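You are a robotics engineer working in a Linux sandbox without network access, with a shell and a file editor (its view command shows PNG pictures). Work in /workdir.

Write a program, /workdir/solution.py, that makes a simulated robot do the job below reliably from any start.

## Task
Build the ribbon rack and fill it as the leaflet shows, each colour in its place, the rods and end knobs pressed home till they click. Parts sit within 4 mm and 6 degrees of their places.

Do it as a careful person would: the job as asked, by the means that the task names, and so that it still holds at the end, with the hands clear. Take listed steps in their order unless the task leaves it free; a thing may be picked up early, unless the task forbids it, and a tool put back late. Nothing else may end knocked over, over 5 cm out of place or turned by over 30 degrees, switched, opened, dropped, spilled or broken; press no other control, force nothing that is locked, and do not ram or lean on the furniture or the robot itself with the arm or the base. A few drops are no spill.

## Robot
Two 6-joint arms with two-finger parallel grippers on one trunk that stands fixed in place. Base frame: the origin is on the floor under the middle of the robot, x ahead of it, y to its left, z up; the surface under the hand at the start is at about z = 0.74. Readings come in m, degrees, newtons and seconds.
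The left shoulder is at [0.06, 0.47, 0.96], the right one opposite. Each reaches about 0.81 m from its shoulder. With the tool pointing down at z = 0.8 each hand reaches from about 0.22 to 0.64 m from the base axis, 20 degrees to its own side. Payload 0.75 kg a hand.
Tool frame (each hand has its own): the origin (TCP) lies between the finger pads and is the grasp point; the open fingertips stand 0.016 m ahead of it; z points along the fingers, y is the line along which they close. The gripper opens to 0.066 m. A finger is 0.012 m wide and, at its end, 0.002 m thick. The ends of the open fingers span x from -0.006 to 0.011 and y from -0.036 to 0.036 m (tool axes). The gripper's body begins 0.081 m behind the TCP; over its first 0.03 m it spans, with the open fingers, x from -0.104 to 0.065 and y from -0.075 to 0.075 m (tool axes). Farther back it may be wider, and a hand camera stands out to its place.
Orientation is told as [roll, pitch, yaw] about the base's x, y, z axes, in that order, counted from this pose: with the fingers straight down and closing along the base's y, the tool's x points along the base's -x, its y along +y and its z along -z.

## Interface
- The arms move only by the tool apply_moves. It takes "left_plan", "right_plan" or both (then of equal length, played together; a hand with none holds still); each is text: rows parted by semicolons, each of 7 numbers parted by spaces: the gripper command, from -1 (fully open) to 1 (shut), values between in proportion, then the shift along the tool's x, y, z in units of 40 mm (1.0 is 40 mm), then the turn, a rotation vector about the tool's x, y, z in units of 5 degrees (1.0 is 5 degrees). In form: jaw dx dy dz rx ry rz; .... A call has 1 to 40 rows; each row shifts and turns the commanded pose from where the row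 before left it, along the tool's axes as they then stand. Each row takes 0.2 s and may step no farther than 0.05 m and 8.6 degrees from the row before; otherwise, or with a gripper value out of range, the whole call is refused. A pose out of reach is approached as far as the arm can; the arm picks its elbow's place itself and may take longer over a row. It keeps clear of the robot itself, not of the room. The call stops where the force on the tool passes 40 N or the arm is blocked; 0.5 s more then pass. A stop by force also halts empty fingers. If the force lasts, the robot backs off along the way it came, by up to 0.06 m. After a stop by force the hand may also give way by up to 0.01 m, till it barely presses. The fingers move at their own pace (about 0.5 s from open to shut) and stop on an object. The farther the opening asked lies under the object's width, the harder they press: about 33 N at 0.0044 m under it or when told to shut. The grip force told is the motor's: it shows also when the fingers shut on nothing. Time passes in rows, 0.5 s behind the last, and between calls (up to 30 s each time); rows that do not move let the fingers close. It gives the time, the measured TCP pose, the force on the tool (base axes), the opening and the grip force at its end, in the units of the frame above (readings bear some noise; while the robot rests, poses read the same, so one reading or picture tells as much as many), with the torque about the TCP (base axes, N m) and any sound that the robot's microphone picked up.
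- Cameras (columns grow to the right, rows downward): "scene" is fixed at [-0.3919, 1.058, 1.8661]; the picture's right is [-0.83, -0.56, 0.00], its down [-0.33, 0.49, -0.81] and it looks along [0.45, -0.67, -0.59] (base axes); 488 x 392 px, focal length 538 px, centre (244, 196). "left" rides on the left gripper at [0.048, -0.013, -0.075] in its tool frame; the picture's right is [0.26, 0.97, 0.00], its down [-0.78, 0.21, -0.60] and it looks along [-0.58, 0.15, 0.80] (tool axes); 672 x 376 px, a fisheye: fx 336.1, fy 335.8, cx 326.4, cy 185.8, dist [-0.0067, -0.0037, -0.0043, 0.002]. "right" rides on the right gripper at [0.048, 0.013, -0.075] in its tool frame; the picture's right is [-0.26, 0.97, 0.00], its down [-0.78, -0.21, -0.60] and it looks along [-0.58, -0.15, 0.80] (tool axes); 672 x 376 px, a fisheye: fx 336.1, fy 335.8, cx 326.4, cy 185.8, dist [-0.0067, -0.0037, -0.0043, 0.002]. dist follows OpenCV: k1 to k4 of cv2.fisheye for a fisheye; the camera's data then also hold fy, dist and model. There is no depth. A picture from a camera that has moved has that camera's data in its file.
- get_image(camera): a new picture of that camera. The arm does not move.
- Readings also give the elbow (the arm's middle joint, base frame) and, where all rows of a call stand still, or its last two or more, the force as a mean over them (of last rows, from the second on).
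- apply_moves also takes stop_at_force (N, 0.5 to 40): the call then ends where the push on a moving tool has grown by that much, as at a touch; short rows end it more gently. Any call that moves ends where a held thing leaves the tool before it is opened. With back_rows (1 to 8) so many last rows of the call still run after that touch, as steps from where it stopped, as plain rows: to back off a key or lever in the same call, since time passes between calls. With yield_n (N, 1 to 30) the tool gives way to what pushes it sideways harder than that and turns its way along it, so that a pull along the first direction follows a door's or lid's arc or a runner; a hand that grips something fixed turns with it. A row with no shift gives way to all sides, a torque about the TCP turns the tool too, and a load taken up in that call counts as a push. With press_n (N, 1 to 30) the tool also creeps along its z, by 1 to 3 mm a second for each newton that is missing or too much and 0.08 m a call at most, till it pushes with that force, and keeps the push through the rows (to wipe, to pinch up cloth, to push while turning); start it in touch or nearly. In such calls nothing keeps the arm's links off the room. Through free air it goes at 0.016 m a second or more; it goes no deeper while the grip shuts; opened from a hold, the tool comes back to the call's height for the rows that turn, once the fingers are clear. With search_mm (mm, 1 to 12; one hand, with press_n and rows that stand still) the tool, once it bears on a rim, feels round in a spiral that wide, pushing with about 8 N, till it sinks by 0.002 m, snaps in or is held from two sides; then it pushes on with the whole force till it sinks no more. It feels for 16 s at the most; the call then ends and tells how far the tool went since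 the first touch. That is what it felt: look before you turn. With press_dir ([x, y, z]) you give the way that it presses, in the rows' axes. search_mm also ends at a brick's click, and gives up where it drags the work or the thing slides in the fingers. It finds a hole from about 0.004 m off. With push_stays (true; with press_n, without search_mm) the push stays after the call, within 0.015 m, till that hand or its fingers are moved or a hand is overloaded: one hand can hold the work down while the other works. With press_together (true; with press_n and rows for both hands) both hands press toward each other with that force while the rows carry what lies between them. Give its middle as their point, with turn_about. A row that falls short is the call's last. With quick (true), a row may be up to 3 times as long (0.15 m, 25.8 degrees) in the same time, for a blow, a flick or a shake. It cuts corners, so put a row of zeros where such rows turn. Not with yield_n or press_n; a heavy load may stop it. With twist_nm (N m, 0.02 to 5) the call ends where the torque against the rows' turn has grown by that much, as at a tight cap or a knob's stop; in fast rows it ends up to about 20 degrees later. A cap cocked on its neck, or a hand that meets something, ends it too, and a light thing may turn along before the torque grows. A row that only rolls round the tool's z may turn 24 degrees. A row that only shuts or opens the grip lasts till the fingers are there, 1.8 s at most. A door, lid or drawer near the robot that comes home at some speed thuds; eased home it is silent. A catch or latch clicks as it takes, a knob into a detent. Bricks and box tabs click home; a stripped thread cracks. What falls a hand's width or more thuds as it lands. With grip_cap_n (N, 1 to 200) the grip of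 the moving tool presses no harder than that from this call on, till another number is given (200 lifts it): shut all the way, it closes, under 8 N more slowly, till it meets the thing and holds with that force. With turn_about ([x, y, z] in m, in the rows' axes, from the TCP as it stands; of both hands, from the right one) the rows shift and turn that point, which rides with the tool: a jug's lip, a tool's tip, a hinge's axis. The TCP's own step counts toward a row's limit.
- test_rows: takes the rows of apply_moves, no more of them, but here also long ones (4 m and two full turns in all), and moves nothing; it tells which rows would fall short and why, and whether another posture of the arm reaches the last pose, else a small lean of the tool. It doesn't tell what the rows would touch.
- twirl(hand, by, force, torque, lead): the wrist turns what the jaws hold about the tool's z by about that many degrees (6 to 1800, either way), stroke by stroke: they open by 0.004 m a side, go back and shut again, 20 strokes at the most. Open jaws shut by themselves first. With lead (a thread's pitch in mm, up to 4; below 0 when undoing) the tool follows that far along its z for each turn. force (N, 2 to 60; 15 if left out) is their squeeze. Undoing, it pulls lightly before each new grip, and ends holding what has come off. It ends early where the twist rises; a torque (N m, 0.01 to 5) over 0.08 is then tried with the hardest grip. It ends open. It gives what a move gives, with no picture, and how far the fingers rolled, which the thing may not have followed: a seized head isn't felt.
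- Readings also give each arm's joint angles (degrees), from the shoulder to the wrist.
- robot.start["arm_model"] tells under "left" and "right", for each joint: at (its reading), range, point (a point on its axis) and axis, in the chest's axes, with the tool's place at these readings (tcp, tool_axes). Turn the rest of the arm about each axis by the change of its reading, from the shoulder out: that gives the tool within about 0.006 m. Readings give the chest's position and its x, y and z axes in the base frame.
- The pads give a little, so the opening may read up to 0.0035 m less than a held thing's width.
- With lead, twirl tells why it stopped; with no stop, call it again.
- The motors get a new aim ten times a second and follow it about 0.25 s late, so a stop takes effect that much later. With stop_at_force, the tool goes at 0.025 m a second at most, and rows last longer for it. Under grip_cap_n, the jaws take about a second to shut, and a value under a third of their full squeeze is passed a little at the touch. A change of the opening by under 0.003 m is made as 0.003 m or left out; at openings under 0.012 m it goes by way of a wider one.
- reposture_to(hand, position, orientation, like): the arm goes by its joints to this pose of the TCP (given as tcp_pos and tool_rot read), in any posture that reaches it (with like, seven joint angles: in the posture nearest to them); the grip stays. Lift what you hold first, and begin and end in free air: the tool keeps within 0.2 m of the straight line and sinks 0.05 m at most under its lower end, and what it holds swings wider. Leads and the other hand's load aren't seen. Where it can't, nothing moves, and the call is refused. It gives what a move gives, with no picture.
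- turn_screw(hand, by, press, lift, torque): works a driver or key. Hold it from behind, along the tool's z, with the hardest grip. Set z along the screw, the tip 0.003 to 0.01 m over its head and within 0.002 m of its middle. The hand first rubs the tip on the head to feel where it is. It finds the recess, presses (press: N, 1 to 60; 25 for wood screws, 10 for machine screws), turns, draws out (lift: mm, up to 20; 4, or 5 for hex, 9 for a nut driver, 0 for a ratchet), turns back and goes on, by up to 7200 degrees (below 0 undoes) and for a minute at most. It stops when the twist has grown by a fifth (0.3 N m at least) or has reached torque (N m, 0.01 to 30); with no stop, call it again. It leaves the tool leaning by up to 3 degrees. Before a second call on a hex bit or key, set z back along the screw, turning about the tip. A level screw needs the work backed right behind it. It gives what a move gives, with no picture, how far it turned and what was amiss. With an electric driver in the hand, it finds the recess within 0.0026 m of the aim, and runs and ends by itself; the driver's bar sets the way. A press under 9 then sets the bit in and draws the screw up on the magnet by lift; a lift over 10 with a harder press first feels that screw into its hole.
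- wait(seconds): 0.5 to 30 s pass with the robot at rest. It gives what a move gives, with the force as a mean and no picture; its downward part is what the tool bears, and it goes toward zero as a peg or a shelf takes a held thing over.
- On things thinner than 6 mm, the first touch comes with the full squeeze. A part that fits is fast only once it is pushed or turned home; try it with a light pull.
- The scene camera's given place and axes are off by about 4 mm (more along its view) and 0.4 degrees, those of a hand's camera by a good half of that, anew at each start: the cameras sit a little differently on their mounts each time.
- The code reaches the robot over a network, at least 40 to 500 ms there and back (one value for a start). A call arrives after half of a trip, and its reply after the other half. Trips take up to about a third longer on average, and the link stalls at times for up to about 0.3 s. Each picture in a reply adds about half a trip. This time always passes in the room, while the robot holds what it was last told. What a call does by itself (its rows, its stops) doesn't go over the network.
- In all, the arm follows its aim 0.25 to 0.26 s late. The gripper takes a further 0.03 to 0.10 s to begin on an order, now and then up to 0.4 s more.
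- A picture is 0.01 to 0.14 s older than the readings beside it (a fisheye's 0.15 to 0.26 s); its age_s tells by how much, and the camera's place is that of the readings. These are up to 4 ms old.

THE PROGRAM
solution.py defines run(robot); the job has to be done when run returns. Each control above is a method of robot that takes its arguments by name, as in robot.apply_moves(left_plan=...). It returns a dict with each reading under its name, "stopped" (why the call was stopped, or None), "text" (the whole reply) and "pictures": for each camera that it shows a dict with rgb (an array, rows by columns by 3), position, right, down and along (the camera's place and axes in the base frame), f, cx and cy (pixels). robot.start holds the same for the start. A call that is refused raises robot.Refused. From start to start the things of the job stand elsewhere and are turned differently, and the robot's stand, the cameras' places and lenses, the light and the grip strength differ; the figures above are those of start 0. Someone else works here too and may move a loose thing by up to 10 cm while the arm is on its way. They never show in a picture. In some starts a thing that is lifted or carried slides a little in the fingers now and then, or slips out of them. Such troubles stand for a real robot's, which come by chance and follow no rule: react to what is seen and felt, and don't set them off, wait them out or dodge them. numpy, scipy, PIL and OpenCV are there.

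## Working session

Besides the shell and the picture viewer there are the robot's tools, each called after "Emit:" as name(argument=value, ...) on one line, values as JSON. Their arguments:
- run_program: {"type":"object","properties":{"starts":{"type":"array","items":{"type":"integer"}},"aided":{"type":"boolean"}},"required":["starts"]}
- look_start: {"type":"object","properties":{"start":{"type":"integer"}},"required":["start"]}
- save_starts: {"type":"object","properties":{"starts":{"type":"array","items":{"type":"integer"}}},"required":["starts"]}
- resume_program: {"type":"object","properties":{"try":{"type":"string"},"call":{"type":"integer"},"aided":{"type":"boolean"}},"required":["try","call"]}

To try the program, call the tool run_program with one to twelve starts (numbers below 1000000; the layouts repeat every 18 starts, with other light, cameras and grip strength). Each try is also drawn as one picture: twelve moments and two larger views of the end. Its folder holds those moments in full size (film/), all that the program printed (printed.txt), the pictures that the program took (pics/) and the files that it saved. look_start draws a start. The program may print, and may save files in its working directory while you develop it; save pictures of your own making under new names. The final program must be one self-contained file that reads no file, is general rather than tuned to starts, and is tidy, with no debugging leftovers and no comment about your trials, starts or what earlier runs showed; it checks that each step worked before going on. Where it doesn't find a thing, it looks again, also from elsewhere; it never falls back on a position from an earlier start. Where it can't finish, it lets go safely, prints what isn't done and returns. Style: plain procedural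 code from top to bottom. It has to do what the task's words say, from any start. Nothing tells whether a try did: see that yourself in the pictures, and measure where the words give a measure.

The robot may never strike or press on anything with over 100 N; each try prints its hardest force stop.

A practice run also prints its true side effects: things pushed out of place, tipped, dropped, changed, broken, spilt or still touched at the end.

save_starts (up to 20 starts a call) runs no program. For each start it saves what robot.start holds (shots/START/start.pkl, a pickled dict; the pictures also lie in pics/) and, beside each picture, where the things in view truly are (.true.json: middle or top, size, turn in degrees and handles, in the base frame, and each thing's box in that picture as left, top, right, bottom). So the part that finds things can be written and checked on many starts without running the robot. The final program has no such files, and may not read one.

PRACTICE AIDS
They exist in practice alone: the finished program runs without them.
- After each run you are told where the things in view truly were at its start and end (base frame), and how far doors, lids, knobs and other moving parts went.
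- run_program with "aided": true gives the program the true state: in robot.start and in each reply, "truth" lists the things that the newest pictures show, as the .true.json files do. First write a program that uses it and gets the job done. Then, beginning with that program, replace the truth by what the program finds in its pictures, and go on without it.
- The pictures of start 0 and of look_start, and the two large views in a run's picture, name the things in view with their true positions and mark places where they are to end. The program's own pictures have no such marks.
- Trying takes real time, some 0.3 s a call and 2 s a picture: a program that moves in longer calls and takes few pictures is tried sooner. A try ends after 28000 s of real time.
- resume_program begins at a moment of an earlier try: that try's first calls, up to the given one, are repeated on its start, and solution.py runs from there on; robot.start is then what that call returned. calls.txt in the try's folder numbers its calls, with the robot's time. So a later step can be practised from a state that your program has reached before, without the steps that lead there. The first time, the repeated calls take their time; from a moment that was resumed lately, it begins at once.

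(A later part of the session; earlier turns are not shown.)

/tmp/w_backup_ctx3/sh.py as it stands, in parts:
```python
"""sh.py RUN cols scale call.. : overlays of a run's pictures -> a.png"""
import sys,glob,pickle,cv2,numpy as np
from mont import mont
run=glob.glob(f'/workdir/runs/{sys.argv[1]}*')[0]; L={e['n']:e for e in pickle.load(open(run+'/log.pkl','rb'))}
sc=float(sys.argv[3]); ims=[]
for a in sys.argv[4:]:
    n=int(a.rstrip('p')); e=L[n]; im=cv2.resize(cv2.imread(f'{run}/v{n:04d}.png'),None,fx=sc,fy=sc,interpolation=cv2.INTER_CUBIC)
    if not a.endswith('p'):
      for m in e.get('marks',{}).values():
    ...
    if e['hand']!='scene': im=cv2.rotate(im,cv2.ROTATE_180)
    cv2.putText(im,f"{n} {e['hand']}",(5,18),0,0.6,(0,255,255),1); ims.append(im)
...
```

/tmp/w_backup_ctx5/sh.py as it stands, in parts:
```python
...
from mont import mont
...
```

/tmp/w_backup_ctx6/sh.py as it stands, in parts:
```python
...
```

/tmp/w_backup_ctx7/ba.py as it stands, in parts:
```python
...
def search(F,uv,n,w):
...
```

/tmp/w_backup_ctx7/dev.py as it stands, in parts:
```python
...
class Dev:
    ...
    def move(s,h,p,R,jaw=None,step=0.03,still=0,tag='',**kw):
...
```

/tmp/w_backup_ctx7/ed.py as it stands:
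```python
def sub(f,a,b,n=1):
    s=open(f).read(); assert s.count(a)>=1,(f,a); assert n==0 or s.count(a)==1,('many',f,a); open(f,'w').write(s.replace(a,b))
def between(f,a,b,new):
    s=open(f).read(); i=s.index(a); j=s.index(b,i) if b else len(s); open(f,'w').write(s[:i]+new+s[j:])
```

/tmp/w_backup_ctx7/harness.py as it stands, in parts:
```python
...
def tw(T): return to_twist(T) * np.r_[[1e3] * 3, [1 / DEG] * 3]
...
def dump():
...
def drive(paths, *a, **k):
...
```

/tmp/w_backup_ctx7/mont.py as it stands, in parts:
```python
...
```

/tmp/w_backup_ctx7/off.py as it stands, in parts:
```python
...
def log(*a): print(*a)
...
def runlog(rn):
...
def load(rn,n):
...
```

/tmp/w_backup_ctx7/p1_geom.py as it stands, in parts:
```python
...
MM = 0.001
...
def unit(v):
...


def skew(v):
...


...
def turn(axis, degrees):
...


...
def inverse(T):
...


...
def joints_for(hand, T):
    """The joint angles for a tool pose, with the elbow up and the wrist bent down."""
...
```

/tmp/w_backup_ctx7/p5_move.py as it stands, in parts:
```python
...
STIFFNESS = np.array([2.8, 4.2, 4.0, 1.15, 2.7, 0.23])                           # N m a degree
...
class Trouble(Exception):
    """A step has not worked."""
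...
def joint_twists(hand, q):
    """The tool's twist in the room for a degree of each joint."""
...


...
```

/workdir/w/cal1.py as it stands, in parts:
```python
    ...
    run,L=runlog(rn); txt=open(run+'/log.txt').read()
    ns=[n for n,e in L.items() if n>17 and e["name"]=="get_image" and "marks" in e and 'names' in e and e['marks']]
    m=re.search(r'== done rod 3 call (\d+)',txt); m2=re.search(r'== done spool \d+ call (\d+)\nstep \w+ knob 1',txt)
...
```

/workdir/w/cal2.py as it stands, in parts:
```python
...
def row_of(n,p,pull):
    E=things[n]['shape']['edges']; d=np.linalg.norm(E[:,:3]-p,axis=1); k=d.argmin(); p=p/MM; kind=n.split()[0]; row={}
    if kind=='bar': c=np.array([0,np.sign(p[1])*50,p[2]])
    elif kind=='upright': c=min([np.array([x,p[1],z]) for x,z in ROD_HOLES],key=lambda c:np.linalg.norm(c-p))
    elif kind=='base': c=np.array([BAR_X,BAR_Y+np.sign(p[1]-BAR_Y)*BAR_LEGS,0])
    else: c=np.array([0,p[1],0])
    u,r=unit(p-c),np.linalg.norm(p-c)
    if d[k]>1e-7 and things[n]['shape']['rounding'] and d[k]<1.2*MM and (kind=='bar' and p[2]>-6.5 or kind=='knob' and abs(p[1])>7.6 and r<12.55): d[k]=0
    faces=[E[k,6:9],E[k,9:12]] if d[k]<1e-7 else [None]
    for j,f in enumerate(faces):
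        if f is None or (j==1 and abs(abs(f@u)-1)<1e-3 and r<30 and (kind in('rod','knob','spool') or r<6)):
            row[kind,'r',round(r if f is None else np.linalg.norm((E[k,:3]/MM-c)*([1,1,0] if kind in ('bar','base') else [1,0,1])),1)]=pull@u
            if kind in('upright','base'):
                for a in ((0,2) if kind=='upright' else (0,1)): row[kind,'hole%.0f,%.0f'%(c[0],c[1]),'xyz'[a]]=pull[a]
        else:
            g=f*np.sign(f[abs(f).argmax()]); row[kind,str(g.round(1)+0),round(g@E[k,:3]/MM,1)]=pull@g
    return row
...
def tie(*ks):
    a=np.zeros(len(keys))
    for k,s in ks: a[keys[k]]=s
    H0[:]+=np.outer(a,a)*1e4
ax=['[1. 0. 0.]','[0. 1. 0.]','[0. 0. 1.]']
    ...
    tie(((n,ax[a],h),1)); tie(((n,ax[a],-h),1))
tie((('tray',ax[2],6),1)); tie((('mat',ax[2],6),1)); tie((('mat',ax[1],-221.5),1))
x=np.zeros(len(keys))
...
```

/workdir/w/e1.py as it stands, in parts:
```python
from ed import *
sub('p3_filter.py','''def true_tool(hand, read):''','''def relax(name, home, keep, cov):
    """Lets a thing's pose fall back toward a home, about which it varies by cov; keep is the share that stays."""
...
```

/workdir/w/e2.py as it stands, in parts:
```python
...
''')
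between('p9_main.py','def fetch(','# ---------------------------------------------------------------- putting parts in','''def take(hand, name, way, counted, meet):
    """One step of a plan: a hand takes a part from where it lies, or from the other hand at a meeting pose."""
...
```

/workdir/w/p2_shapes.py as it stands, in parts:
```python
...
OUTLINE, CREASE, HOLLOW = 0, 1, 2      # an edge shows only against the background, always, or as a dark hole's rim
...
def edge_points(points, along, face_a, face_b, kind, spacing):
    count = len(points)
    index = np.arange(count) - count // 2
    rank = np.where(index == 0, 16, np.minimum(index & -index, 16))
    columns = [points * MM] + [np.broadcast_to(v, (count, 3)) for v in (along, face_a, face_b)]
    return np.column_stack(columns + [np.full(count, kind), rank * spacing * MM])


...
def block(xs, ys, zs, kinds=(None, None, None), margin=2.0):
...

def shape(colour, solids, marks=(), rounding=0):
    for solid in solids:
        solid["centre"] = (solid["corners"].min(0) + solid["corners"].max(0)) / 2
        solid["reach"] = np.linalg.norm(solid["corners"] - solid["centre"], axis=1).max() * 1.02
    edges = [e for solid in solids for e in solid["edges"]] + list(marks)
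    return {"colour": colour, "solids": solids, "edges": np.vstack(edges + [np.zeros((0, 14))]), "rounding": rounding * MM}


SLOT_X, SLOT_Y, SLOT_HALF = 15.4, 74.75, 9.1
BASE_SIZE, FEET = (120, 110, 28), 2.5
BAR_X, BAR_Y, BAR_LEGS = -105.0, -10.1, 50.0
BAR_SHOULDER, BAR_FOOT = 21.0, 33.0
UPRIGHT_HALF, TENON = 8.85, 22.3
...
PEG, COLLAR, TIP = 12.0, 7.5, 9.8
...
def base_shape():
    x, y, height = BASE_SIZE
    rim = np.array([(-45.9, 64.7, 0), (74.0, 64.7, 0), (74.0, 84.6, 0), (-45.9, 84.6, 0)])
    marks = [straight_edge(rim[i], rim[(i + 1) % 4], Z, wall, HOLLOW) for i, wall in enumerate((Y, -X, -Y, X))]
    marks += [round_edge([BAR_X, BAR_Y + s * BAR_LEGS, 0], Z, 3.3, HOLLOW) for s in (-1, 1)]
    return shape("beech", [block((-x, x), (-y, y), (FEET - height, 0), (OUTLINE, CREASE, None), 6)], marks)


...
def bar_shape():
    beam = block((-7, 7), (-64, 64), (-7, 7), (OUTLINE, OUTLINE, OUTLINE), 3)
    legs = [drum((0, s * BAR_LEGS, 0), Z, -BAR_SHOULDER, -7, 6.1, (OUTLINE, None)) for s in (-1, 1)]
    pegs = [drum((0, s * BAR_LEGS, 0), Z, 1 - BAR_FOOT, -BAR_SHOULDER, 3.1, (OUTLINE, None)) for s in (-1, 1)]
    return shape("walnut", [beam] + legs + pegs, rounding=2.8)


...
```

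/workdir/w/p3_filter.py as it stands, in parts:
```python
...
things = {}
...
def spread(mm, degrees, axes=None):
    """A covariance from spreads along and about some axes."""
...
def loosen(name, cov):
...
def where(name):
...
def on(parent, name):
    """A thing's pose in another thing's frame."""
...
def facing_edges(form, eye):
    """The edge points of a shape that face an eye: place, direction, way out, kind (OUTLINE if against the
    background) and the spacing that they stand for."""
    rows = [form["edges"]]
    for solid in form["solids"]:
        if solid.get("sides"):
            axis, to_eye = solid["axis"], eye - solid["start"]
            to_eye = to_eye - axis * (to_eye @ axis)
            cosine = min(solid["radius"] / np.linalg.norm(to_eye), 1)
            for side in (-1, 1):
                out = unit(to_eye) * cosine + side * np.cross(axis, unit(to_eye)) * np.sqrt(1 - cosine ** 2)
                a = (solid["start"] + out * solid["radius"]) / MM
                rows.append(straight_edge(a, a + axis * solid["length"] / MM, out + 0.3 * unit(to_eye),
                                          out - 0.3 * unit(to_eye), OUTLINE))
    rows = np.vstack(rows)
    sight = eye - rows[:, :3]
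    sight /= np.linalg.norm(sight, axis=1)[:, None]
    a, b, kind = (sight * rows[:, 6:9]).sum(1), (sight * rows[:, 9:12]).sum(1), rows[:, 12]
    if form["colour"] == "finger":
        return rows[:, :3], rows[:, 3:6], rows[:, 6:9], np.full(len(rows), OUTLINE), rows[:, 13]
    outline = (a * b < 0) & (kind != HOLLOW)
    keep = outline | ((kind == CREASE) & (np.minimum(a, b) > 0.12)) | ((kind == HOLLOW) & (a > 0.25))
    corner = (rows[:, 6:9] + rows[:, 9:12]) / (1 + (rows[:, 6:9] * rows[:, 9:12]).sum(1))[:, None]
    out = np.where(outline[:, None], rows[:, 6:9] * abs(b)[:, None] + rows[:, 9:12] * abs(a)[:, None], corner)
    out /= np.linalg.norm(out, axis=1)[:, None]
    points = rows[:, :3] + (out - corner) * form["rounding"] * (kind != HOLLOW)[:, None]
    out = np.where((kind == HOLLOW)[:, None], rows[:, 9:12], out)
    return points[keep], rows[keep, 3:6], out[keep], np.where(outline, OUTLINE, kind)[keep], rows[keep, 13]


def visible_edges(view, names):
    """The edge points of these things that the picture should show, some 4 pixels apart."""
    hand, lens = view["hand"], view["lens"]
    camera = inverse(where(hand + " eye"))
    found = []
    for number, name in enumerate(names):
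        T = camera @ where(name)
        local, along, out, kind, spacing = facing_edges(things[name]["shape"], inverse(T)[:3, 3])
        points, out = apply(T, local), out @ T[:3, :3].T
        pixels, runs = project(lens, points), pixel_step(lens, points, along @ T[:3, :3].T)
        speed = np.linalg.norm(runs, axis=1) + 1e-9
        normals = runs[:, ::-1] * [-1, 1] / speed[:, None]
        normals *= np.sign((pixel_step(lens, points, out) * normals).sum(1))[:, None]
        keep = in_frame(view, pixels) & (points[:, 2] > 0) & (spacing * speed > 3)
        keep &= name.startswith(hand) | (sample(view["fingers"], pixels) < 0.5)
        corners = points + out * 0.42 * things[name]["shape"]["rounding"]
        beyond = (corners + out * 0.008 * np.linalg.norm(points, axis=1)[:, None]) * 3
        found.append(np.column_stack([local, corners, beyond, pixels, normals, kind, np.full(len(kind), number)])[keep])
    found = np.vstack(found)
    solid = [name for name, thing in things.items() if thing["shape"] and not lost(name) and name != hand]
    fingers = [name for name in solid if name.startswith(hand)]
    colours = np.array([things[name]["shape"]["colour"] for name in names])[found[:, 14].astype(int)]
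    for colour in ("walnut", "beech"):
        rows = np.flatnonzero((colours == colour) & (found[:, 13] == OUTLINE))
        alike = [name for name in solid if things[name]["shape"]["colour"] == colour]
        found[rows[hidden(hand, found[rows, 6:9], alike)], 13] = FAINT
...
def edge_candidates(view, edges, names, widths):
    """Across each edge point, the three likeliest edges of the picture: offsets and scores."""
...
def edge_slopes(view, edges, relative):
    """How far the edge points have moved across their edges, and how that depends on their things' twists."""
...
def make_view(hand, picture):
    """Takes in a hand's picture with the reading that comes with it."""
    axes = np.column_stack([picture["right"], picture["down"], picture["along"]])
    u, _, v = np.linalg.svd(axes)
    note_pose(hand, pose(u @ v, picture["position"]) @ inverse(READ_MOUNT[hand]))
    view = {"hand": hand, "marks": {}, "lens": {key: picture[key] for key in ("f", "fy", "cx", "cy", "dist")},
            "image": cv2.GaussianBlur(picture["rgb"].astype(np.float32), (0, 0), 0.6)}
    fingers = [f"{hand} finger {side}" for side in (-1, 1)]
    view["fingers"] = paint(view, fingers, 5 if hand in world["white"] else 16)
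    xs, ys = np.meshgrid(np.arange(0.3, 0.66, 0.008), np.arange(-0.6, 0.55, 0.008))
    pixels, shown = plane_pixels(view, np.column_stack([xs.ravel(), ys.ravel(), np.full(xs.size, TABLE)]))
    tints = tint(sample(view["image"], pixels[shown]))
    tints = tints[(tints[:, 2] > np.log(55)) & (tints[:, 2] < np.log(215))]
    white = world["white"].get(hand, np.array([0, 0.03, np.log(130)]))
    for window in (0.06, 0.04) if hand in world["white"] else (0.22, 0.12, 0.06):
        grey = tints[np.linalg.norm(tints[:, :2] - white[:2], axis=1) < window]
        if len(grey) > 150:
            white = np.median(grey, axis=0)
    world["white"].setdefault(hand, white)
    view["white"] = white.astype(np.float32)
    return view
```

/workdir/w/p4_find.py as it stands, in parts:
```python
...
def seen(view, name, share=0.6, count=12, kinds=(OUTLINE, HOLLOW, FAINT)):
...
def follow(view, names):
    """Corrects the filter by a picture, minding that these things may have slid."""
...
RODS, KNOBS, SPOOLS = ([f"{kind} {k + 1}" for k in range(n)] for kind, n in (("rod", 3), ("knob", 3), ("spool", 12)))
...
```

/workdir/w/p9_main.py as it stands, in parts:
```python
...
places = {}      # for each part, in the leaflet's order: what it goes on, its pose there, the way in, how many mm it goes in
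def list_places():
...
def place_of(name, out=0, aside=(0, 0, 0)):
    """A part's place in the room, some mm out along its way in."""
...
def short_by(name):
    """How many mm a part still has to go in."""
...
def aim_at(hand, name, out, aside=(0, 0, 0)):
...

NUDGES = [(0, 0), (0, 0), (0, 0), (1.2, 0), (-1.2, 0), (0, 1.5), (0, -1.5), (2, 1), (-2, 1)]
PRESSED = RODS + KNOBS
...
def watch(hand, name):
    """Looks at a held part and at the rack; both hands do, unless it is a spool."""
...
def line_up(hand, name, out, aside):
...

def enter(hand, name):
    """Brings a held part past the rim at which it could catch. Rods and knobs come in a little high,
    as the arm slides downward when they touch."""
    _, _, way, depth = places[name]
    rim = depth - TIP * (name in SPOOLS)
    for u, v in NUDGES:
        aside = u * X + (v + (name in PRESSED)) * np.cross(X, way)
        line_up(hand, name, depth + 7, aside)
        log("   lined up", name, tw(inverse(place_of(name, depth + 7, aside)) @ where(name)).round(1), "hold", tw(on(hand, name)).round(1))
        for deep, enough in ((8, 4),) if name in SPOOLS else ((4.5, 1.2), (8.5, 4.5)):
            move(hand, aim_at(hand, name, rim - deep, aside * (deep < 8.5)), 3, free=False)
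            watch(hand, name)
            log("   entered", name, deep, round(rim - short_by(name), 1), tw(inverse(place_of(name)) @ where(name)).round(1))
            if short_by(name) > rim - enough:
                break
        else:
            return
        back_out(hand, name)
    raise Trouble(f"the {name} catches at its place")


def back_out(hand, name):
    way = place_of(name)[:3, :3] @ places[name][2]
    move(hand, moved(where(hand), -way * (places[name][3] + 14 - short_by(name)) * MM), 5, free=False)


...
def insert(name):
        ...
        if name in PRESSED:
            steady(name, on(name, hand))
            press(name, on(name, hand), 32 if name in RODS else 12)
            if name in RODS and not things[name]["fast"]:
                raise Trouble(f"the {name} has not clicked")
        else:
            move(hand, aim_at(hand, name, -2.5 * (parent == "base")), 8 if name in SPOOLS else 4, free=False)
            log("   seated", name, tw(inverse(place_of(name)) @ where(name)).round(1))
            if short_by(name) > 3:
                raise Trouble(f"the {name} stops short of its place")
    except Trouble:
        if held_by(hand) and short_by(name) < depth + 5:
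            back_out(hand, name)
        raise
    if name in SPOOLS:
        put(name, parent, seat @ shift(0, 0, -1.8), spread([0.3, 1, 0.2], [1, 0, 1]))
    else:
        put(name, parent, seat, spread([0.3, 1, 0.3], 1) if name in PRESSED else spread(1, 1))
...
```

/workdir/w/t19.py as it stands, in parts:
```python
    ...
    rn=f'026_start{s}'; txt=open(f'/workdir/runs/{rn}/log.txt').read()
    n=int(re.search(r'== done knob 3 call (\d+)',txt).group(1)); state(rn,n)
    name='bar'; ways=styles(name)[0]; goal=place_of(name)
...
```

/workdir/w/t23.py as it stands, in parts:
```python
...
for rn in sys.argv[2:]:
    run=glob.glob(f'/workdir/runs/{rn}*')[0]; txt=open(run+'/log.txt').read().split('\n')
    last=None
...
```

View /workdir/w/a.png

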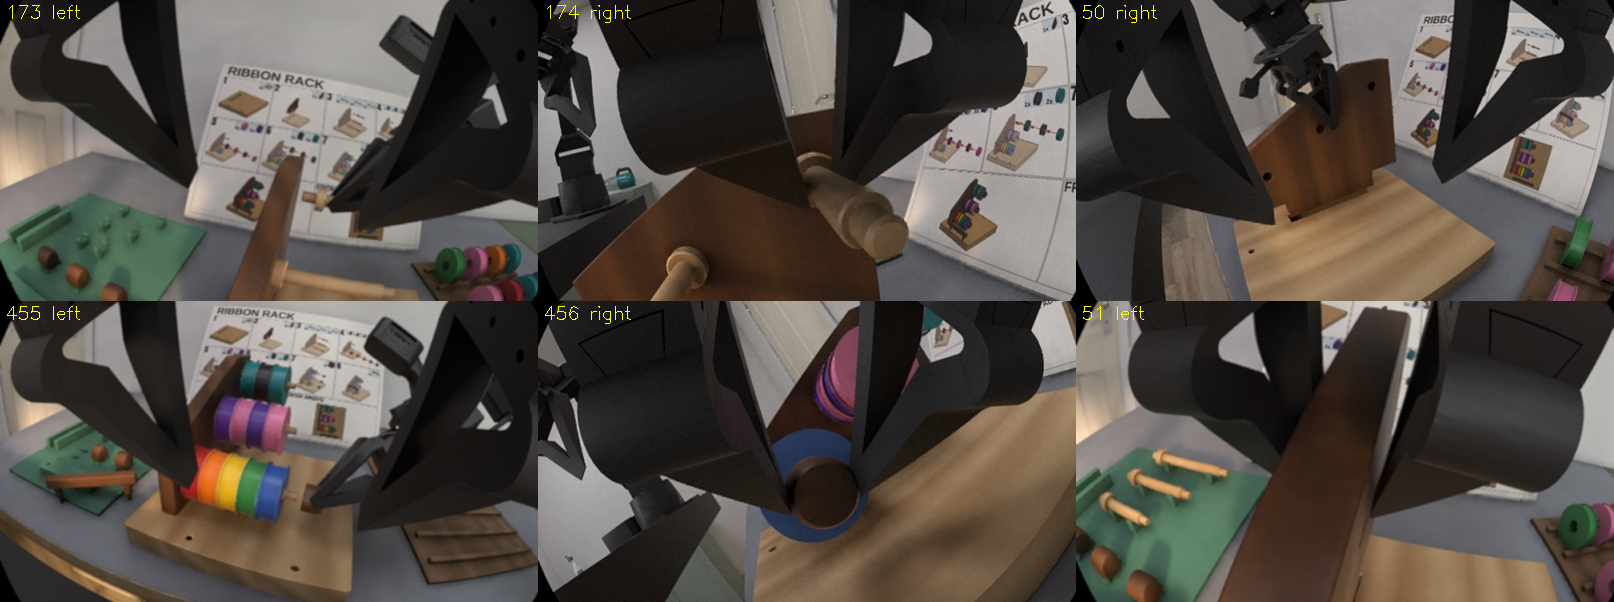

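```bash
cd /workdir/w; cp -r /workdir/w /tmp/w_backup_ctx8 2>/dev/null; cat > e3.py <<'EOF'
from ed import *
sub('p2_shapes.py','''[np.full(count, kind), rank * spacing * MM])''','''[np.full(count, kind), rank * spacing * MM, np.zeros(count)])''')
between('p2_shapes.py','def shape(colour','SLOT_X, SLOT_Y','''def shape(colour, solids, marks=(), rounding=0):
    """marks: edges that belong to no solid; rounding: the radius of the first solid's edges."""
    for solid in solids:
        solid["centre"] = (solid["corners"].min(0) + solid["corners"].max(0)) / 2
        solid["reach"] = np.linalg.norm(solid["corners"] - solid["centre"], axis=1).max() * 1.02
    for rows in solids[0]["edges"]:
        rows[:, 14] = rounding * MM
    edges = [rows for solid in solids for rows in solid["edges"]] + list(marks)
    return {"colour": colour, "solids": solids, "edges": np.vstack(edges + [np.zeros((0, 15))])}


''')
sub('p2_shapes.py','BAR_Y + s * BAR_LEGS, 0], Z, 3.3','BAR_Y + s * BAR_LEGS, -1.3], Z, 3.3')
sub('p2_shapes.py','Z, 1 - BAR_FOOT, -BAR_SHOULDER, 3.1','Z, 0.5 - BAR_FOOT, -BAR_SHOULDER, 3.1')
sub('p3_filter.py','''    background) and the spacing that they stand for."""''','''    background), the spacing that they stand for and the edge's rounding."""''')
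sub('p3_filter.py','np.full(len(rows), OUTLINE), rows[:, 13]','np.full(len(rows), OUTLINE), rows[:, 13], rows[:, 14]')
sub('p3_filter.py','''(out - corner) * form["rounding"] * (kind != HOLLOW)[:, None]''','''(out - corner) * rows[:, 14:]''')
sub('p3_filter.py','''np.where(outline, OUTLINE, kind)[keep], rows[keep, 13]''','''np.where(outline, OUTLINE, kind)[keep], *rows[keep, 13:].T''')
sub('p3_filter.py','''        local, along, out, kind, spacing = facing_edges''','''        local, along, out, kind, spacing, rounding = facing_edges''')
sub('p3_filter.py','''        corners = points + out * 0.42 * things[name]["shape"]["rounding"]
        beyond = (corners + out * 0.008 * np.linalg.norm(points, axis=1)[:, None]) * 3
''','''        distances = np.linalg.norm(points, axis=1)
        corners = points * (1 - 4 * MM * (kind == HOLLOW) / distances)[:, None] + out * 0.42 * rounding[:, None]
        beyond = (corners + out * 0.008 * distances[:, None]) * 3
''')
EOF
python3 e3.py; grep -n "rounding" *.py | grep -v "^e[0-9]\|^p[23]" | cut -c1-80
cat > cal3.py <<'EOF'
# collects edge residuals of the bar and the base, in the bar's phase
from off import *
import re
out=[]
for rn in sys.argv[2:]:
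    run,L=runlog(rn); txt=open(run+'/log.txt').read()
    m=int(re.search(r'== done knob 3 call (\d+)',txt).group(1)); last={}
    for n,e in L.items():
        if not(n>m and e["name"]=="get_image" and 'names' in e and e['marks']): continue
        p=np.array(e['picture']['position']); h=e['hand']
        if h in last and np.linalg.norm(p-last[h][0])<0.012 and n-last[h][1]<60: continue
        last[h]=p,n
        v=load(rn,n); list_places()
        for x in ('base','mat','tray'): loosen(x,spread(0.7,0.2))
        follow(v,e['names'])
        names=[x for x in v['marks'] if seen(v,x,0.6,6) and 'finger' not in x and x in ('base','bar','upright')]
        if not names: continue
        ed=visible_edges(v,names); eye=h+' eye'
        off,sc=edge_candidates(v,ed,names,np.full(len(ed['kind']),6.0))
        sl=edge_slopes(v,ed,[on(eye,x) for x in names])[1]
        out.append(dict(rn=rn,n=n,hand=h,names=names,ed=ed,off=off,sc=sc,sl=sl,poses={x:where(x) for x in names+['base','mat','tray']},parents={x:things[x]['parent'] for x in things},fast={x:things[x].get('fast') for x in things},seats={x:places[x][:2] for x in places}))
    print(rn,len(out),flush=True)
pickle.dump(out,open(sys.argv[1],'wb'))
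EOF
(python3 cal3.py /tmp/calA.pkl 027_start{235,237,238,241,243,244} > /tmp/a.txt 2>&1 & python3 cal3.py /tmp/calB.pkl 027_start{245,246,247,249,250} > /tmp/b.txt 2>&1; wait); tail -n2 /tmp/a.txt /tmp/b.txt
python3 - <<'EOF'
s=open('cal2.py').read()
s=s.replace("things[n]['shape']['rounding'] and d[k]","E[k,14] and d[k]")
s=s.replace("row[kind,str(g.round(1)+0),round(g@E[k,:3]/MM,1)]=pull@g","row[kind,str(g.round(1)+0),round(g@E[k,:3]/MM,1)+(1000 if E[k,12]==HOLLOW else 0)]=pull@g")
s=s.replace("for k,s in ks: a[keys[k]]=s","if any(k not in keys for k,s in ks): return\n    for k,s in ks: a[keys[k]]=s")
s=s.replace("tie((('tray',ax[2],6),1));","tie((('bar',ax[2],7),1),(('bar',ax[2],-7),1)); tie((('bar',ax[1],64),1),(('bar',ax[1],-64),1)); tie((('bar',ax[0],7),1),(('bar',ax[0],-7),1)); tie((('tray',ax[2],6),1));")
s=s.replace("c=np.array([BAR_X,BAR_Y+np.sign(p[1]-BAR_Y)*BAR_LEGS,0])","c=np.array([BAR_X,BAR_Y+np.sign(p[1]-BAR_Y)*BAR_LEGS,p[2]])")
open('cal2.py','w').write(s)
EOF
python3 cal2.py
```

```text
cal2.py:13:    if d[k]>1e-7 and things[n]['shape']['rounding'] and d[k]<1.2*MM a
t11.py:8:    return shape("walnut", [beam] + legs + pegs,rounding=r)
==> /tmp/a.txt <==
027_start243 116
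027_start244 153

==> /tmp/b.txt <==
027_start249 168
027_start250 177
426 55866 median res 0.13993498598153004 inl 0.957165359968496

@base: bar x +0.08(0.1) | bar y +0.56(0.3) | bar z +0.18(0.2) | upright x +0.16(0.6) | upright z -0.06(0.1) | 
bar: [ 0.7 -0.7  0. ] -39.7 +0.01(0.5) | [ 0.7 -0.7  0. ] 39.7 -0.18(0.3) | [ 0.9 -0.3  0. ] -23.0 +0.12(0.5) | [ 0.9 -0.3  0. ] 10.8 +0.01(0.5) | [ 0.9 -0.3  0. ] 23.0 -0.08(0.5) | [ 0.9 -0.5  0. ] -31.8 +0.13(0.2) | [ 0.9 -0.5  0. ] 19.6 +0.27(0.7) | [ 0.9 -0.5  0. ] 31.8 -0.28(0.1) | [ 1.  -0.1  0. ] -13.5 +0.22(0.3) | [ 1.  -0.1  0. ] 1.3 +0.08(0.5) | [ 1.  -0.1  0. ] 13.5 -0.20(0.3) | [-0.2  1.   0. ] -54.6 +0.11(0.3) | [-0.2  1.   0. ] 54.6 +0.13(0.5) | [-0.4  0.9  0. ] -51.3 +0.21(0.2) | [-0.4  0.9  0. ] 51.3 -0.04(0.4) | [-0.6  0.8  0. ] -34.1 -0.28(0.5) | [-0.6  0.8  0. ] -46.3 +0.26(0.2) | [-0.6  0.8  0. ] 46.3 -0.04(0.3) | z -21.0 -0.12(0.1) | z -32.5 +0.11(0.1) | z -7.0 -0.30(0.3) | z 7.0 +0.30(0.3) | y -56.0 +0.08(0.2) | y -64.0 +0.37(0.3) | y 56.0 +0.07(0.5) | y 64.0 -0.37(0.3) | [0.1 1.  0. ] -55.6 +0.23(0.2) | [0.1 1.  0. ] 55.6 -0.04(0.4) | [0.3 0.9 0. ] -53.2 +0.13(0.3) | [0.3 0.9 0. ] 53.2 -0.04(0.4) | [0.5 0.9 0. ] -49.0 +0.16(0.2) | [0.5 0.9 0. ] 49.0 -0.01(0.3) | [0.7 0.7 0. ] -43.1 +0.19(0.2) | [0.7 0.7 0. ] 43.1 -0.09(0.4) | [0.8 0.6 0. ] -23.7 -0.36(0.5) | [0.8 0.6 0. ] -35.9 +0.22(0.2) | [0.8 0.6 0. ] 35.9 -0.15(0.2) | [1.  0.2 0. ] -18.2 +0.29(0.1) | [1.  0.2 0. ] -6.0 -0.32(0.3) | [1.  0.2 0. ] 18.2 -0.27(0.2) | [1.  0.2 0. ] 6.0 -0.03(0.5) | x -7.0 +0.16(0.3) | x -8.5 +0.10(0.5) | x 7.0 -0.16(0.3) | r 10.0 -0.08(0.2) | r 10.1 -0.06(0.2) | r 10.3 -0.00(0.6) | r 10.4 -0.18(0.2) | r 10.9 -0.13(0.5) | r 11.0 +0.06(0.6) | r 11.1 -0.03(0.3) | r 11.2 -0.07(0.2) | r 11.3 -0.34(0.6) | r 11.5 -0.05(0.3) | r 11.6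 -0.13(0.2) | r 11.9 +0.20(0.5) | r 12.0 +0.15(0.5) | r 12.1 +0.25(0.4) | r 12.2 +0.02(0.4) | r 12.3 -0.04(0.3) | r 12.4 -0.06(0.2) | r 12.5 -0.11(0.4) | r 12.6 +0.05(0.5) | r 12.7 -0.17(0.3) | r 12.8 -0.14(0.2) | r 12.9 -0.03(0.3) | r 13.0 +0.11(0.3) | r 13.1 +0.07(0.6) | r 13.2 -0.17(0.4) | r 13.3 -0.13(0.3) | r 13.4 -0.18(0.4) | r 13.5 -0.03(0.2) | r 13.6 -0.14(0.1) | r 13.7 -0.19(0.1) | r 13.8 -0.13(0.2) | r 13.9 -0.15(0.2) | r 14.0 -0.10(0.2) | r 14.1 -0.19(0.4) | r 14.2 -0.16(0.3) | r 14.3 -0.20(0.4) | r 14.4 -0.14(0.4) | r 14.5 -0.12(0.2) | r 14.7 +0.03(0.7) | r 14.8 -0.22(0.2) | r 14.9 -0.05(0.3) | r 15.0 -0.09(0.2) | r 16.1 +0.17(0.6) | r 16.2 +0.03(0.5) | r 16.3 -0.08(0.2) | r 17.6 -0.10(0.5) | r 17.7 -0.12(0.3) | r 19.0 -0.12(0.5) | r 19.1 -0.11(0.3) | r 20.4 -0.14(0.5) | r 20.5 -0.09(0.3) | r 21.8 +0.02(0.5) | r 21.9 -0.15(0.3) | r 23.3 -0.15(0.3) | r 24.7 -0.08(0.5) | r 24.8 -0.09(0.5) | r 26.2 -0.19(0.3) | r 27.6 -0.08(0.4) | r 29.1 -0.19(0.4) | r 3.1 -0.20(0.0) | r 30.5 -0.08(0.7) | r 30.6 -0.12(0.6) | r 32.0 -0.24(0.4) | r 33.5 -0.16(0.5) | r 34.9 -0.21(0.7) | r 36.4 -0.21(0.6) | r 37.9 -0.26(0.5) | r 39.4 -0.30(0.6) | r 43.8 -0.28(0.6) | r 45.3 -0.22(0.7) | r 49.7 -0.27(0.6) | r 5.8 -0.13(0.7) | r 6.0 -0.02(0.5) | r 6.1 -0.23(0.0) | r 6.3 -0.13(0.6) | r 6.5 +0.00(0.4) | r 6.6 -0.03(0.5) | r 6.7 -0.01(0.4) | r 6.8 +0.04(0.3) | r 6.9 -0.08(0.2) | r 7.0 -0.05(0.1) | r 7.1 -0.12(0.1) | r 7.2 -0.11(0.2) | r 7.3 +0.03(0.3) | r 7.4 -0.02(0.2) | r 7.5 -0.04(0.1) | r 7.6 -0.05(0.3) | r 7.7 -0.10(0.1) | r 7.8 +0.01(0.7) | r 7.9 -0.05(0.7) | r 8.0 -0.08(0.3) | r 8.1 -0.04(0.2) | r 8.2 -0.08(0.2) | r 8.3 -0.07(0.5) | r 8.4 -0.08(0.2) | r 8.5 -0.24(0.2) | r 8.7 -0.10(0.5) | r 8.8 +0.09(0.7) | r 8.9 +0.04(0.4) | r 9.0 -0.05(0.2) | r 9.1 -0.10(0.2) | r 9.2 +0.01(0.4) |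 r 9.3 +0.01(0.3) | r 9.4 -0.17(0.2) | r 9.8 -0.03(0.6) | r 9.9 -0.08(0.4) | 
base: z -25.5 +0.19(0.1) | z 1000.0 +0.56(0.2) | z 998.7 +0.95(0.1) | y 1064.7 -0.59(0.3) | y 1084.6 +0.80(0.2) | hole-105,-60 x -0.05(0.1) | hole-105,-60 y -0.17(0.1) | hole-105,40 x -0.32(0.2) | hole-105,40 y +0.20(0.2) | r 3.3 -0.12(0.1) | 
px: all 0 -0.01(0.0) | all 1 -0.07(0.0) | all 2 +0.18(0.1) | 
upright: [-0.4  0.   0.9] 105.7 -0.02(0.3) | z 141.2 -0.13(0.1) | x -99.7 -0.07(0.6) | x 99.7 -0.34(0.6) | 
```

```bash
cd /workdir/w; cat > e4.py <<'EOF'
from ed import *
sub('p2_shapes.py','BAR_Y + s * BAR_LEGS, -1.3], Z, 3.3','BAR_Y + s * BAR_LEGS, -0.5], Z, 3.2')
sub('p2_shapes.py','-105.0, -10.1, 50.0','-105.0, -9.9, 50.0')
sub('p2_shapes.py','block((-7, 7), (-64, 64), (-7, 7)','block((-6.9, 6.9), (-63.8, 63.8), (-7.1, 7.1)')
sub('p2_shapes.py','-7, 6.1, (OUT','-7, 5.9, (OUT')
sub('p2_shapes.py','-BAR_SHOULDER, 3.1,','-BAR_SHOULDER, 2.9,')
between('p9_main.py','def enter(','def back_out','''def wiggle(hand, name):
    """Works a part that has caught some mm further in. The arm gives more in some directions than in others,
    so it has to aim to one side to push straight; it circles about that aim."""
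    T, way = place_of(name), places[name][2]
    J = joint_twists(hand, joints_for(hand, where(hand)))
    J = T[:3, :3].T @ (J[:3] - skew(T[:3, 3]) @ J[3:])
    give = J @ (way @ J / STIFFNESS)
    aside = give / (give @ way) - way
    aside *= min(4, 3.5 / np.linalg.norm(aside))
    circles = [turn(way, angle) @ unit(aside) * 1.5 for angle in range(0, 720, 60)]
    drive({hand: [aim_at(hand, name, short_by(name) - 4, aside + off) for off in circles + [0, -aside / 3]]}, free=False)
    watch(hand, name)
    log("   wiggled", name, aside.round(1), tw(inverse(place_of(name)) @ where(name)).round(1))


def enter(hand, name):
    """Brings a held part past the rim at which it could catch. Rods and knobs come in a little high and near,
    as the arm slides downward and outward when they touch."""
    _, _, way, depth = places[name]
    rim = depth - TIP * (name in SPOOLS)
    for u, v in NUDGES:
        aside = u * X + v * np.cross(X, way) + (name in PRESSED) * np.array([-0.5, 0, 0.8])
        line_up(hand, name, depth + 7, aside)
        log("   lined up", name, tw(inverse(place_of(name, depth + 7, aside)) @ where(name)).round(1), "hold", tw(on(hand, name)).round(1))
        for deep, enough in ((8, 4),) if name in SPOOLS else ((4.5, 1.5), (8.5, 4.5)):
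            move(hand, aim_at(hand, name, rim - deep, aside * (deep < 8.5)), 3, free=False)
            watch(hand, name)
            log("   entered", name, deep, round(rim - short_by(name), 1), tw(inverse(place_of(name)) @ where(name)).round(1))
            if short_by(name) > rim - enough - 1:
                wiggle(hand, name)
            if short_by(name) > rim - enough:
                break
        else:
            return
        back_out(hand, name)
    raise Trouble(f"the {name} catches at its place")


''')
sub('p9_main.py','''            if short_by(name) > 3:
''','''            if short_by(name) > (3 if name in SPOOLS else 1.5):
                wiggle(hand, name)
            if short_by(name) > 3:
''')
sub('p9_main.py','NUDGES = [(0, 0), (0, 0), (0, 0), (1.2, 0), (-1.2, 0), (0, 1.5), (0, -1.5), (2, 1), (-2, 1)]','NUDGES = [(0, 0), (0, 0), (-1.2, 0), (0, -1.2), (0, 1.2), (1.2, 0)]')
EOF
python3 e4.py; cd ..;  sed -n '/== done knob 3/,$p' runs/027_start246/log.txt | grep -E "step|lined|entered|seated|placed|TROUBLE|STOP|GIVEN|heard" | cut -c1-150 | head -32;  grep -B12 -m1 "TROUBLE" runs/027_start246/log.txt | cut -c1-170
```

```text
step left bar merit 0.74 G [ -0. -58.   8. 127. 127.   0.] q [ 49.  20. 122. -15.  32. -28.]
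   lined up bar [ 1.1 -1.3  1.  -0.6 -0.1  0.1] hold [  59.     0.2    9.4 -126.8 -127.2   -1.2]
   entered bar 4.5 2.0 [ 0.8 -0.7 10.  -0.3 -0.2 -0. ]
   entered bar 8.5 2.2 [ 0.4 -1.1  9.8  0.  -0.3  0.1]
   lined up bar [-1.   1.9 -0.6  0.7  0.2  0.3] hold [  59.     0.1    9.  -126.9 -127.1   -0.5]
   entered bar 4.5 -3.1 [ 0.7 -3.2 15.1 -0.6 -0.1 -0.1]
   lined up bar [-0.  -0.   0.7 -0.1 -0.  -0. ] hold [  58.9    0.1    9.  -126.9 -127.1   -0.4]
   entered bar 4.5 1.0 [ 1.3 -1.9 11.  -0.1 -0.1 -0.1]
   lined up bar [ 0.3  0.5  0.6 -0.4 -0.2  0.1] hold [  59.     0.1    9.  -127.  -127.3   -0.4]
   entered bar 4.5 0.6 [ 3.8 -4.  11.4 -0.1 -0.4 -0.1]
   lined up bar [ 0.1  0.3 -1.3  0.5  0.1  0.1] hold [  58.8    0.1    8.8 -126.8 -127.    -0. ]
   entered bar 4.5 -4.5 [ 0.3 -2.8 16.5 -0.4 -0.4  0. ]
   lined up bar [-0.4 -0.4 -1.9 -0.1 -0.1 -0. ] hold [  58.8    0.1    8.8 -126.7 -127.    -0.1]
   entered bar 4.5 4.2 [-0.2 -0.5  7.8  1.3 -0.4 -0.2]
   entered bar 8.5 29.5 [  2.9  -9.3 -17.5  -9.1  -3.8  -2.3]
   seated bar [-10.5  17.6  -1.7  -0.6  -0.6   0.5]
  #669   heard: thud
   placed bar 86/0.08 [0. 0. 0. 0. 0. 0.] base [378.7 -32.  768.2   0.1  -0.1  -7.2]
TROUBLE bar the bar is not seen in its place
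step right bar merit 0.84 G [   0.  -55.    8. -121.  121.   13.] q [  5.  41.  82.  19.  63. -97.]
TROUBLE bar the bar is not where it was
step right bar merit 0.87 G [   0.  -55.    8. -121.  121.   13.] q [  -3.   39.   89.   23.   51. -109.]
TROUBLE bar the bar is not where it was
step right bar merit 0.79 G [   0.  -55.    8. -121.  121.   13.] q [ 10.  35.  96.  18.  36. -94.]
TROUBLE bar the bar is not where it was
step right bar merit 0.87 G [   0.  -55.    8. -121.  121.   13.] q [  -0.   34.   97.   19.   40. -103.]
TROUBLE bar the bar is not where it was
step right bar merit 0.72 G [  0.  55.   8. 121. 121. -13.] q [ 27.  38.  93. -35.  42. 147.]
TROUBLE bar the bar is not where it was
GIVEN UP the bar would not go in
   entered bar 4.5 4.2 [-0.2 -0.5  7.8  1.3 -0.4 -0.2]
  #665 l t1260 n2 at [266. -89. 800.] err [-0.5 -0.3 -1.8  0.5 -0.1 -0.1] F [4.3, -13.2, -2.3] gap 13.0 g 25.3
  #666 r see f1:77/0.60 mat:7/0.86 tray:21/0.90 base:29/0.76 bar:43/0.93 up:43/1.00 s2:9/1.00 s6:14/1.00 s9:10/1.00 s11:13/0.62
  #667 l see f-1:72/0.85 tray:39/1.00 base:66/1.00 bar:49/0.84 knob1:35/0.83 s8:65/1.00
   entered bar 8.5 29.5 [  2.9  -9.3 -17.5  -9.1  -3.8  -2.3]
  #668 l t1266 n6 at [259. -65. 808.] err [-7.9 18.9  1.3 -0.6 -0.6  0.5] F [0.3, 1.0, 3.6] gap 13.0 g 26.1
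   seated bar [-10.5  17.6  -1.7  -0.6  -0.6   0.5]
  #669   heard: thud
  #669 l t1267 n0 at [259. -64. 806.] err  F [-1.7, 3.0, 0.7] gap 24.0 g 0.0
  #670 l t1269 n4 at [256. -63. 870.] err [-4.3  7.8 13.8 -1.3 -0.7 -0. ] F [-0.8, 1.2, 0.7] gap 24.0 g 0.0
  #671 l see tray:40/0.97 base:70/0.86 bar:86/0.08 knob1:23/0.91 knob2:32/0.81 s2:16/0.94 s3:2/1.00 s4:20/1.00 s5:10/1.00 s8:30/1.00 s9:60/1.00 s10:57/0.96 s11:3/1.00
   placed bar 86/0.08 [0. 0. 0. 0. 0. 0.] base [378.7 -32.  768.2   0.1  -0.1  -7.2]
TROUBLE bar the bar is not seen in its place
```

```bash
cd /workdir/w; python3 sh.py 027_start246 3 0.8 663 664 666 667 671p 660; grep -E "^  #(62[0-9]|63[0-4]|65[5-9]|66[0-4]) " ../runs/027_start246/log.txt | cut -c1-150
```

```text
  #620 r see f1:77/0.61 mat:7/1.00 tray:20/0.90 base:36/0.72 bar:57/0.90 up:41/1.00 s2:11/0.91 s6:11/1.00 s8:5/1.00 s9:11/0.82 s11:11/0.18
  #621 l see tray:40/1.00 base:77/0.99 bar:54/0.96 knob1:35/0.86 knob2:10/1.00 s8:63/0.98
  #622 l t1209 n4 at [267. -91. 813.] err [ 0.3 -2.4  7.9 -0.8 -0.1 -0.1] F [2.1, -4.5, -0.2] gap 13.0 g 25.8
  #623 r see f1:77/0.61 mat:7/1.00 tray:20/0.90 base:35/0.54 bar:56/0.89 up:47/1.00 s2:11/0.91 s6:12/1.00 s8:6/1.00 s9:11/0.82 s11:12/0.42
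  #624 l see tray:46/0.98 base:75/1.00 bar:54/0.96 knob1:35/0.77 s8:53/0.98
  #625 l t1212 n3 at [268. -97. 835.] err [ 2.1 -4.9 10.4 -1.2 -0.4 -0.1] F [2.1, -6.2, -1.8] gap 13.0 g 26.3
  #626 l t1214 n2 at [266. -88. 817.] err [ 0.   0.3 -0.   0.   0.2 -0. ] F [1.5, -5.0, -1.7] gap 13.0 g 26.1
  #627 r see f1:77/0.61 mat:7/1.00 tray:20/0.90 base:35/0.54 bar:57/0.90 up:41/1.00 s2:11/1.00 s6:11/1.00 s8:6/1.00 s9:11/0.91 s11:11/0.55
  #628 l see tray:45/0.98 base:79/0.99 bar:54/0.96 knob1:35/0.80 knob2:10/1.00 s8:57/1.00
  #629 l t1218 n5 at [268. -90. 810.] err [ 1.6 -1.5  4.  -0.3 -0.1  0. ] F [-0.2, -1.3, 8.4] gap 13.0 g 26.6
  #630 r see f1:77/0.58 mat:7/1.00 tray:20/0.90 base:31/0.58 bar:54/0.88 up:46/1.00 s2:11/1.00 s6:12/0.83 s8:7/0.86 s9:11/0.91 s11:12/0.25
  #631 l see tray:44/1.00 base:73/0.99 bar:54/0.93 knob1:35/0.89 s8:54/1.00
  #632 l t1221 n4 at [269. -94. 830.] err [ 2.2 -3.3  5.5 -0.8 -0.2 -0.1] F [1.3, -5.7, -2.7] gap 13.0 g 26.0
  #633 l t1223 n2 at [267. -88. 816.] err [-0.   1.  -1.1  0.2  0.1  0.1] F [1.2, -0.2, -2.2] gap 13.0 g 25.9
  #634 r see f1:77/0.60 mat:7/1.00 tray:21/0.90 base:35/0.60 bar:57/0.93 up:41/1.00 s2:11/1.00 s6:11/0.91 s8:6/1.00 s9:11/0.91 s11:11/0.45
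  #655 l see tray:57/0.96 base:95/1.00 bar:54/0.96 knob1:35/0.86 knob2:19/1.00 s8:56/1.00 s9:8/0.88 s10:11/1.00
  #656 l t1250 n1 at [269. -85. 810.] err [ 2.7  1.7 -7.   0.1  0.2  0.3] F [-2.1, 6.3, 1.3] gap 13.0 g 25.5
  #657 r see f1:77/0.65 mat:7/1.00 tray:21/0.90 base:34/0.68 bar:53/0.91 up:42/1.00 s2:12/0.92 s6:12/0.92 s8:5/1.00 s9:11/0.82 s11:12/0.75
  #658 l see tray:40/0.97 base:75/0.97 bar:54/0.89 knob1:35/0.80 knob2:7/1.00 s8:45/1.00 s9:32/1.00
  #659 l t1253 n1 at [266. -87. 815.] err [-0.3  0.3 -2.5  0.   0.1  0.1] F [1.2, -2.4, -2.5] gap 13.0 g 26.2
  #660 r see f1:77/0.60 mat:7/0.71 tray:21/0.90 base:34/0.74 bar:55/0.86 up:40/1.00 s2:11/1.00 s6:11/0.91 s8:5/1.00 s9:10/1.00 s11:11/0.73
  #661 l see tray:43/1.00 base:77/1.00 bar:54/0.98 knob1:35/0.83 knob2:8/1.00 s8:61/1.00
  #662 l t1256 n4 at [266. -88. 805.] err [ 0.1 -1.  -0.6 -0.  -0.2 -0.1] F [1.3, -5.9, 3.2] gap 13.0 g 26.5
  #663 r see f1:77/0.62 mat:7/0.86 tray:21/0.90 base:31/0.71 bar:49/0.81 up:45/1.00 s2:10/1.00 s6:13/0.92 s8:5/1.00 s9:10/1.00 s11:12/0.67
  #664 l see tray:41/1.00 base:69/1.00 bar:54/0.72 knob1:35/0.86 s8:61/1.00
```

View /workdir/w/a.png

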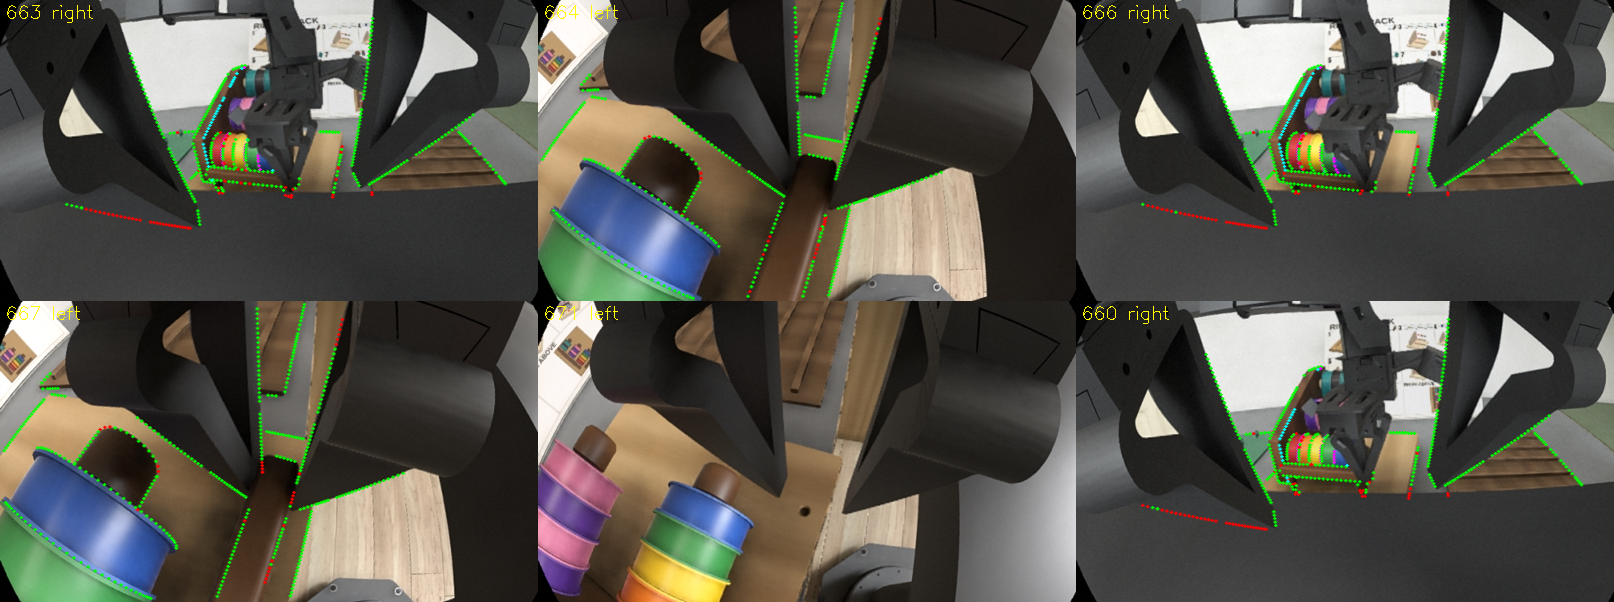

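```bash
cd /workdir/w; cat > tx.py <<'EOF'
from off import *
run,L=runlog(sys.argv[1])
for n in map(int,sys.argv[2:]):
    r=L[n]['reply']; print(n,[f'{k}: {v}'[:260] for k,v in r.items() if not any(k.endswith(x) for x in ('tcp_pos','tool_rot','force','torque','gap','elbow','text','clock','position','axes')) and v is not None])
EOF
python3 tx.py 027_start246 622 625 632 656 668;  grep -A14 -m1 "TROUBLE" ../runs/027_start246/log.txt | grep "try" | cut -c1-100; grep "see try bar" ../runs/027_start246/log.txt | sed 's/\] .*bar:/] bar:/' | cut -c1-100 | tail -22
```

```text
622 ['left_joint angles: [70.7, 67.5, 0.0, 24.5, -2.6, 90.3, -28.9]', 'right_joint angles: [105.4, 2.0, 0.0, 118.7, -33.0, 59.4, 96.4]', "left joints allow a turn about the tool's z of: [140.0, -200.0]"]
625 ['left_joint angles: [70.7, 69.3, 0.0, 16.8, -2.6, 94.8, -29.0]', 'right_joint angles: [105.4, 2.0, 0.0, 118.7, -33.0, 59.4, 96.4]', "left joints allow a turn about the tool's z of: [140.0, -200.0]"]
632 ['left_joint angles: [70.5, 69.5, 0.0, 17.3, -2.5, 94.9, -29.1]', 'right_joint angles: [105.4, 2.1, 0.0, 118.7, -33.0, 59.4, 96.4]', "left joints allow a turn about the tool's z of: [140.0, -200.0]"]
656 ['left_joint angles: [70.3, 65.5, 0.0, 29.1, -2.6, 88.3, -28.9]', 'right_joint angles: [105.4, 2.2, 0.0, 118.7, -33.0, 59.4, 96.4]', "left joints allow a turn about the tool's z of: [140.0, -200.0]"]
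668 ['left_joint angles: [70.6, 70.5, 0.0, 19.8, -3.0, 100.6, -26.1]', 'right_joint angles: [105.4, 2.2, 0.0, 118.7, -33.0, 59.4, 96.5]', "left joints allow a turn about the tool's z of: [0.0, 0.0]"]
  #679 r see try bar 6 [ 385. -208.  753.  -69.   69.   69.] mat:25/1.00 tray:78/1.00 base:132/0.87 
  #681 r see try bar 6 [ 458. -208.  779.    0.    0.   90.] mat:20/0.95 tray:80/1.00 base:126/0.93 
  #717 r see try bar 6 [ 494. -422.  753.   69.   69.  -69.] bar:91/0.63
  #719 r see try bar 6 [ 542. -376.  776.    5.   -4.    2.] bar:102/0.75
  #735 r see try bar 6 [ 494. -423.  753.   69.   69.  -69.] bar:87/0.63
  #737 r see try bar 6 [ 553. -376.  757. -121.    2.  132.] bar:122/0.68
  #739 r see try bar 6 [ 543. -338.  782.   -0.    7.   -2.] bar:70/0.79
  #741 r see try bar 6 [ 552. -367.  753.    0.   90.    0.] bar:80/0.63
  #743 r see try bar 6 [ 543. -371.  776.    3.   -1.   -0.] bar:105/0.82
  #747 r see try bar 6 [ 492. -422.  753.   69.   69.  -69.] bar:100/0.58
  #749 r see try bar 6 [ 552. -375.  757.    1.   97.   -5.] bar:112/0.73
  #751 r see try bar 6 [ 528. -289.  784.   -0.    4.   -2.] bar:100/0.86
  #753 r see try bar 6 [ 554. -322.  754.    1.   90.    0.] bar:74/0.68
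  #755 r see try bar 6 [ 543. -296.  778.    1.  -12.   -1.] bar:97/0.88
  #769 r see try bar 6 [ 486. -426.  753.   69.   69.  -69.] bar:85/0.64 knob2:10/1.00 s10:12/1.00
  #771 r see try bar 6 [ 542. -377.  782.    0.    6.   -1.] bar:101/0.86
  #773 r see try bar 6 [ 558. -272.  753.    1.   91.   -0.] bar:64/0.66
  #775 r see try bar 6 [ 541. -377.  777.   -0.  -10.   -1.] bar:100/0.83
  #789 r see try bar 6 [ 553. -374.  753.    1.   94.   -2.] bar:55/0.78
  #791 r see try bar 6 [ 536. -288.  779.    0.    0.    0.] bar:135/0.61
  #793 r see try bar 6 [ 542. -376.  775.   -0.  -13.   -1.] bar:104/0.91
  #797 r see try bar 6 [ 550. -379.  753.    0.   90.    0.] bar:74/0.60
  #799 r see try bar 6 [ 552. -376.  753.    0.   90.    0.] bar:81/0.62
  #801 r see try bar 6 [ 538. -352.  778.   -1.   -7.   -2.] bar:88/0.76
```

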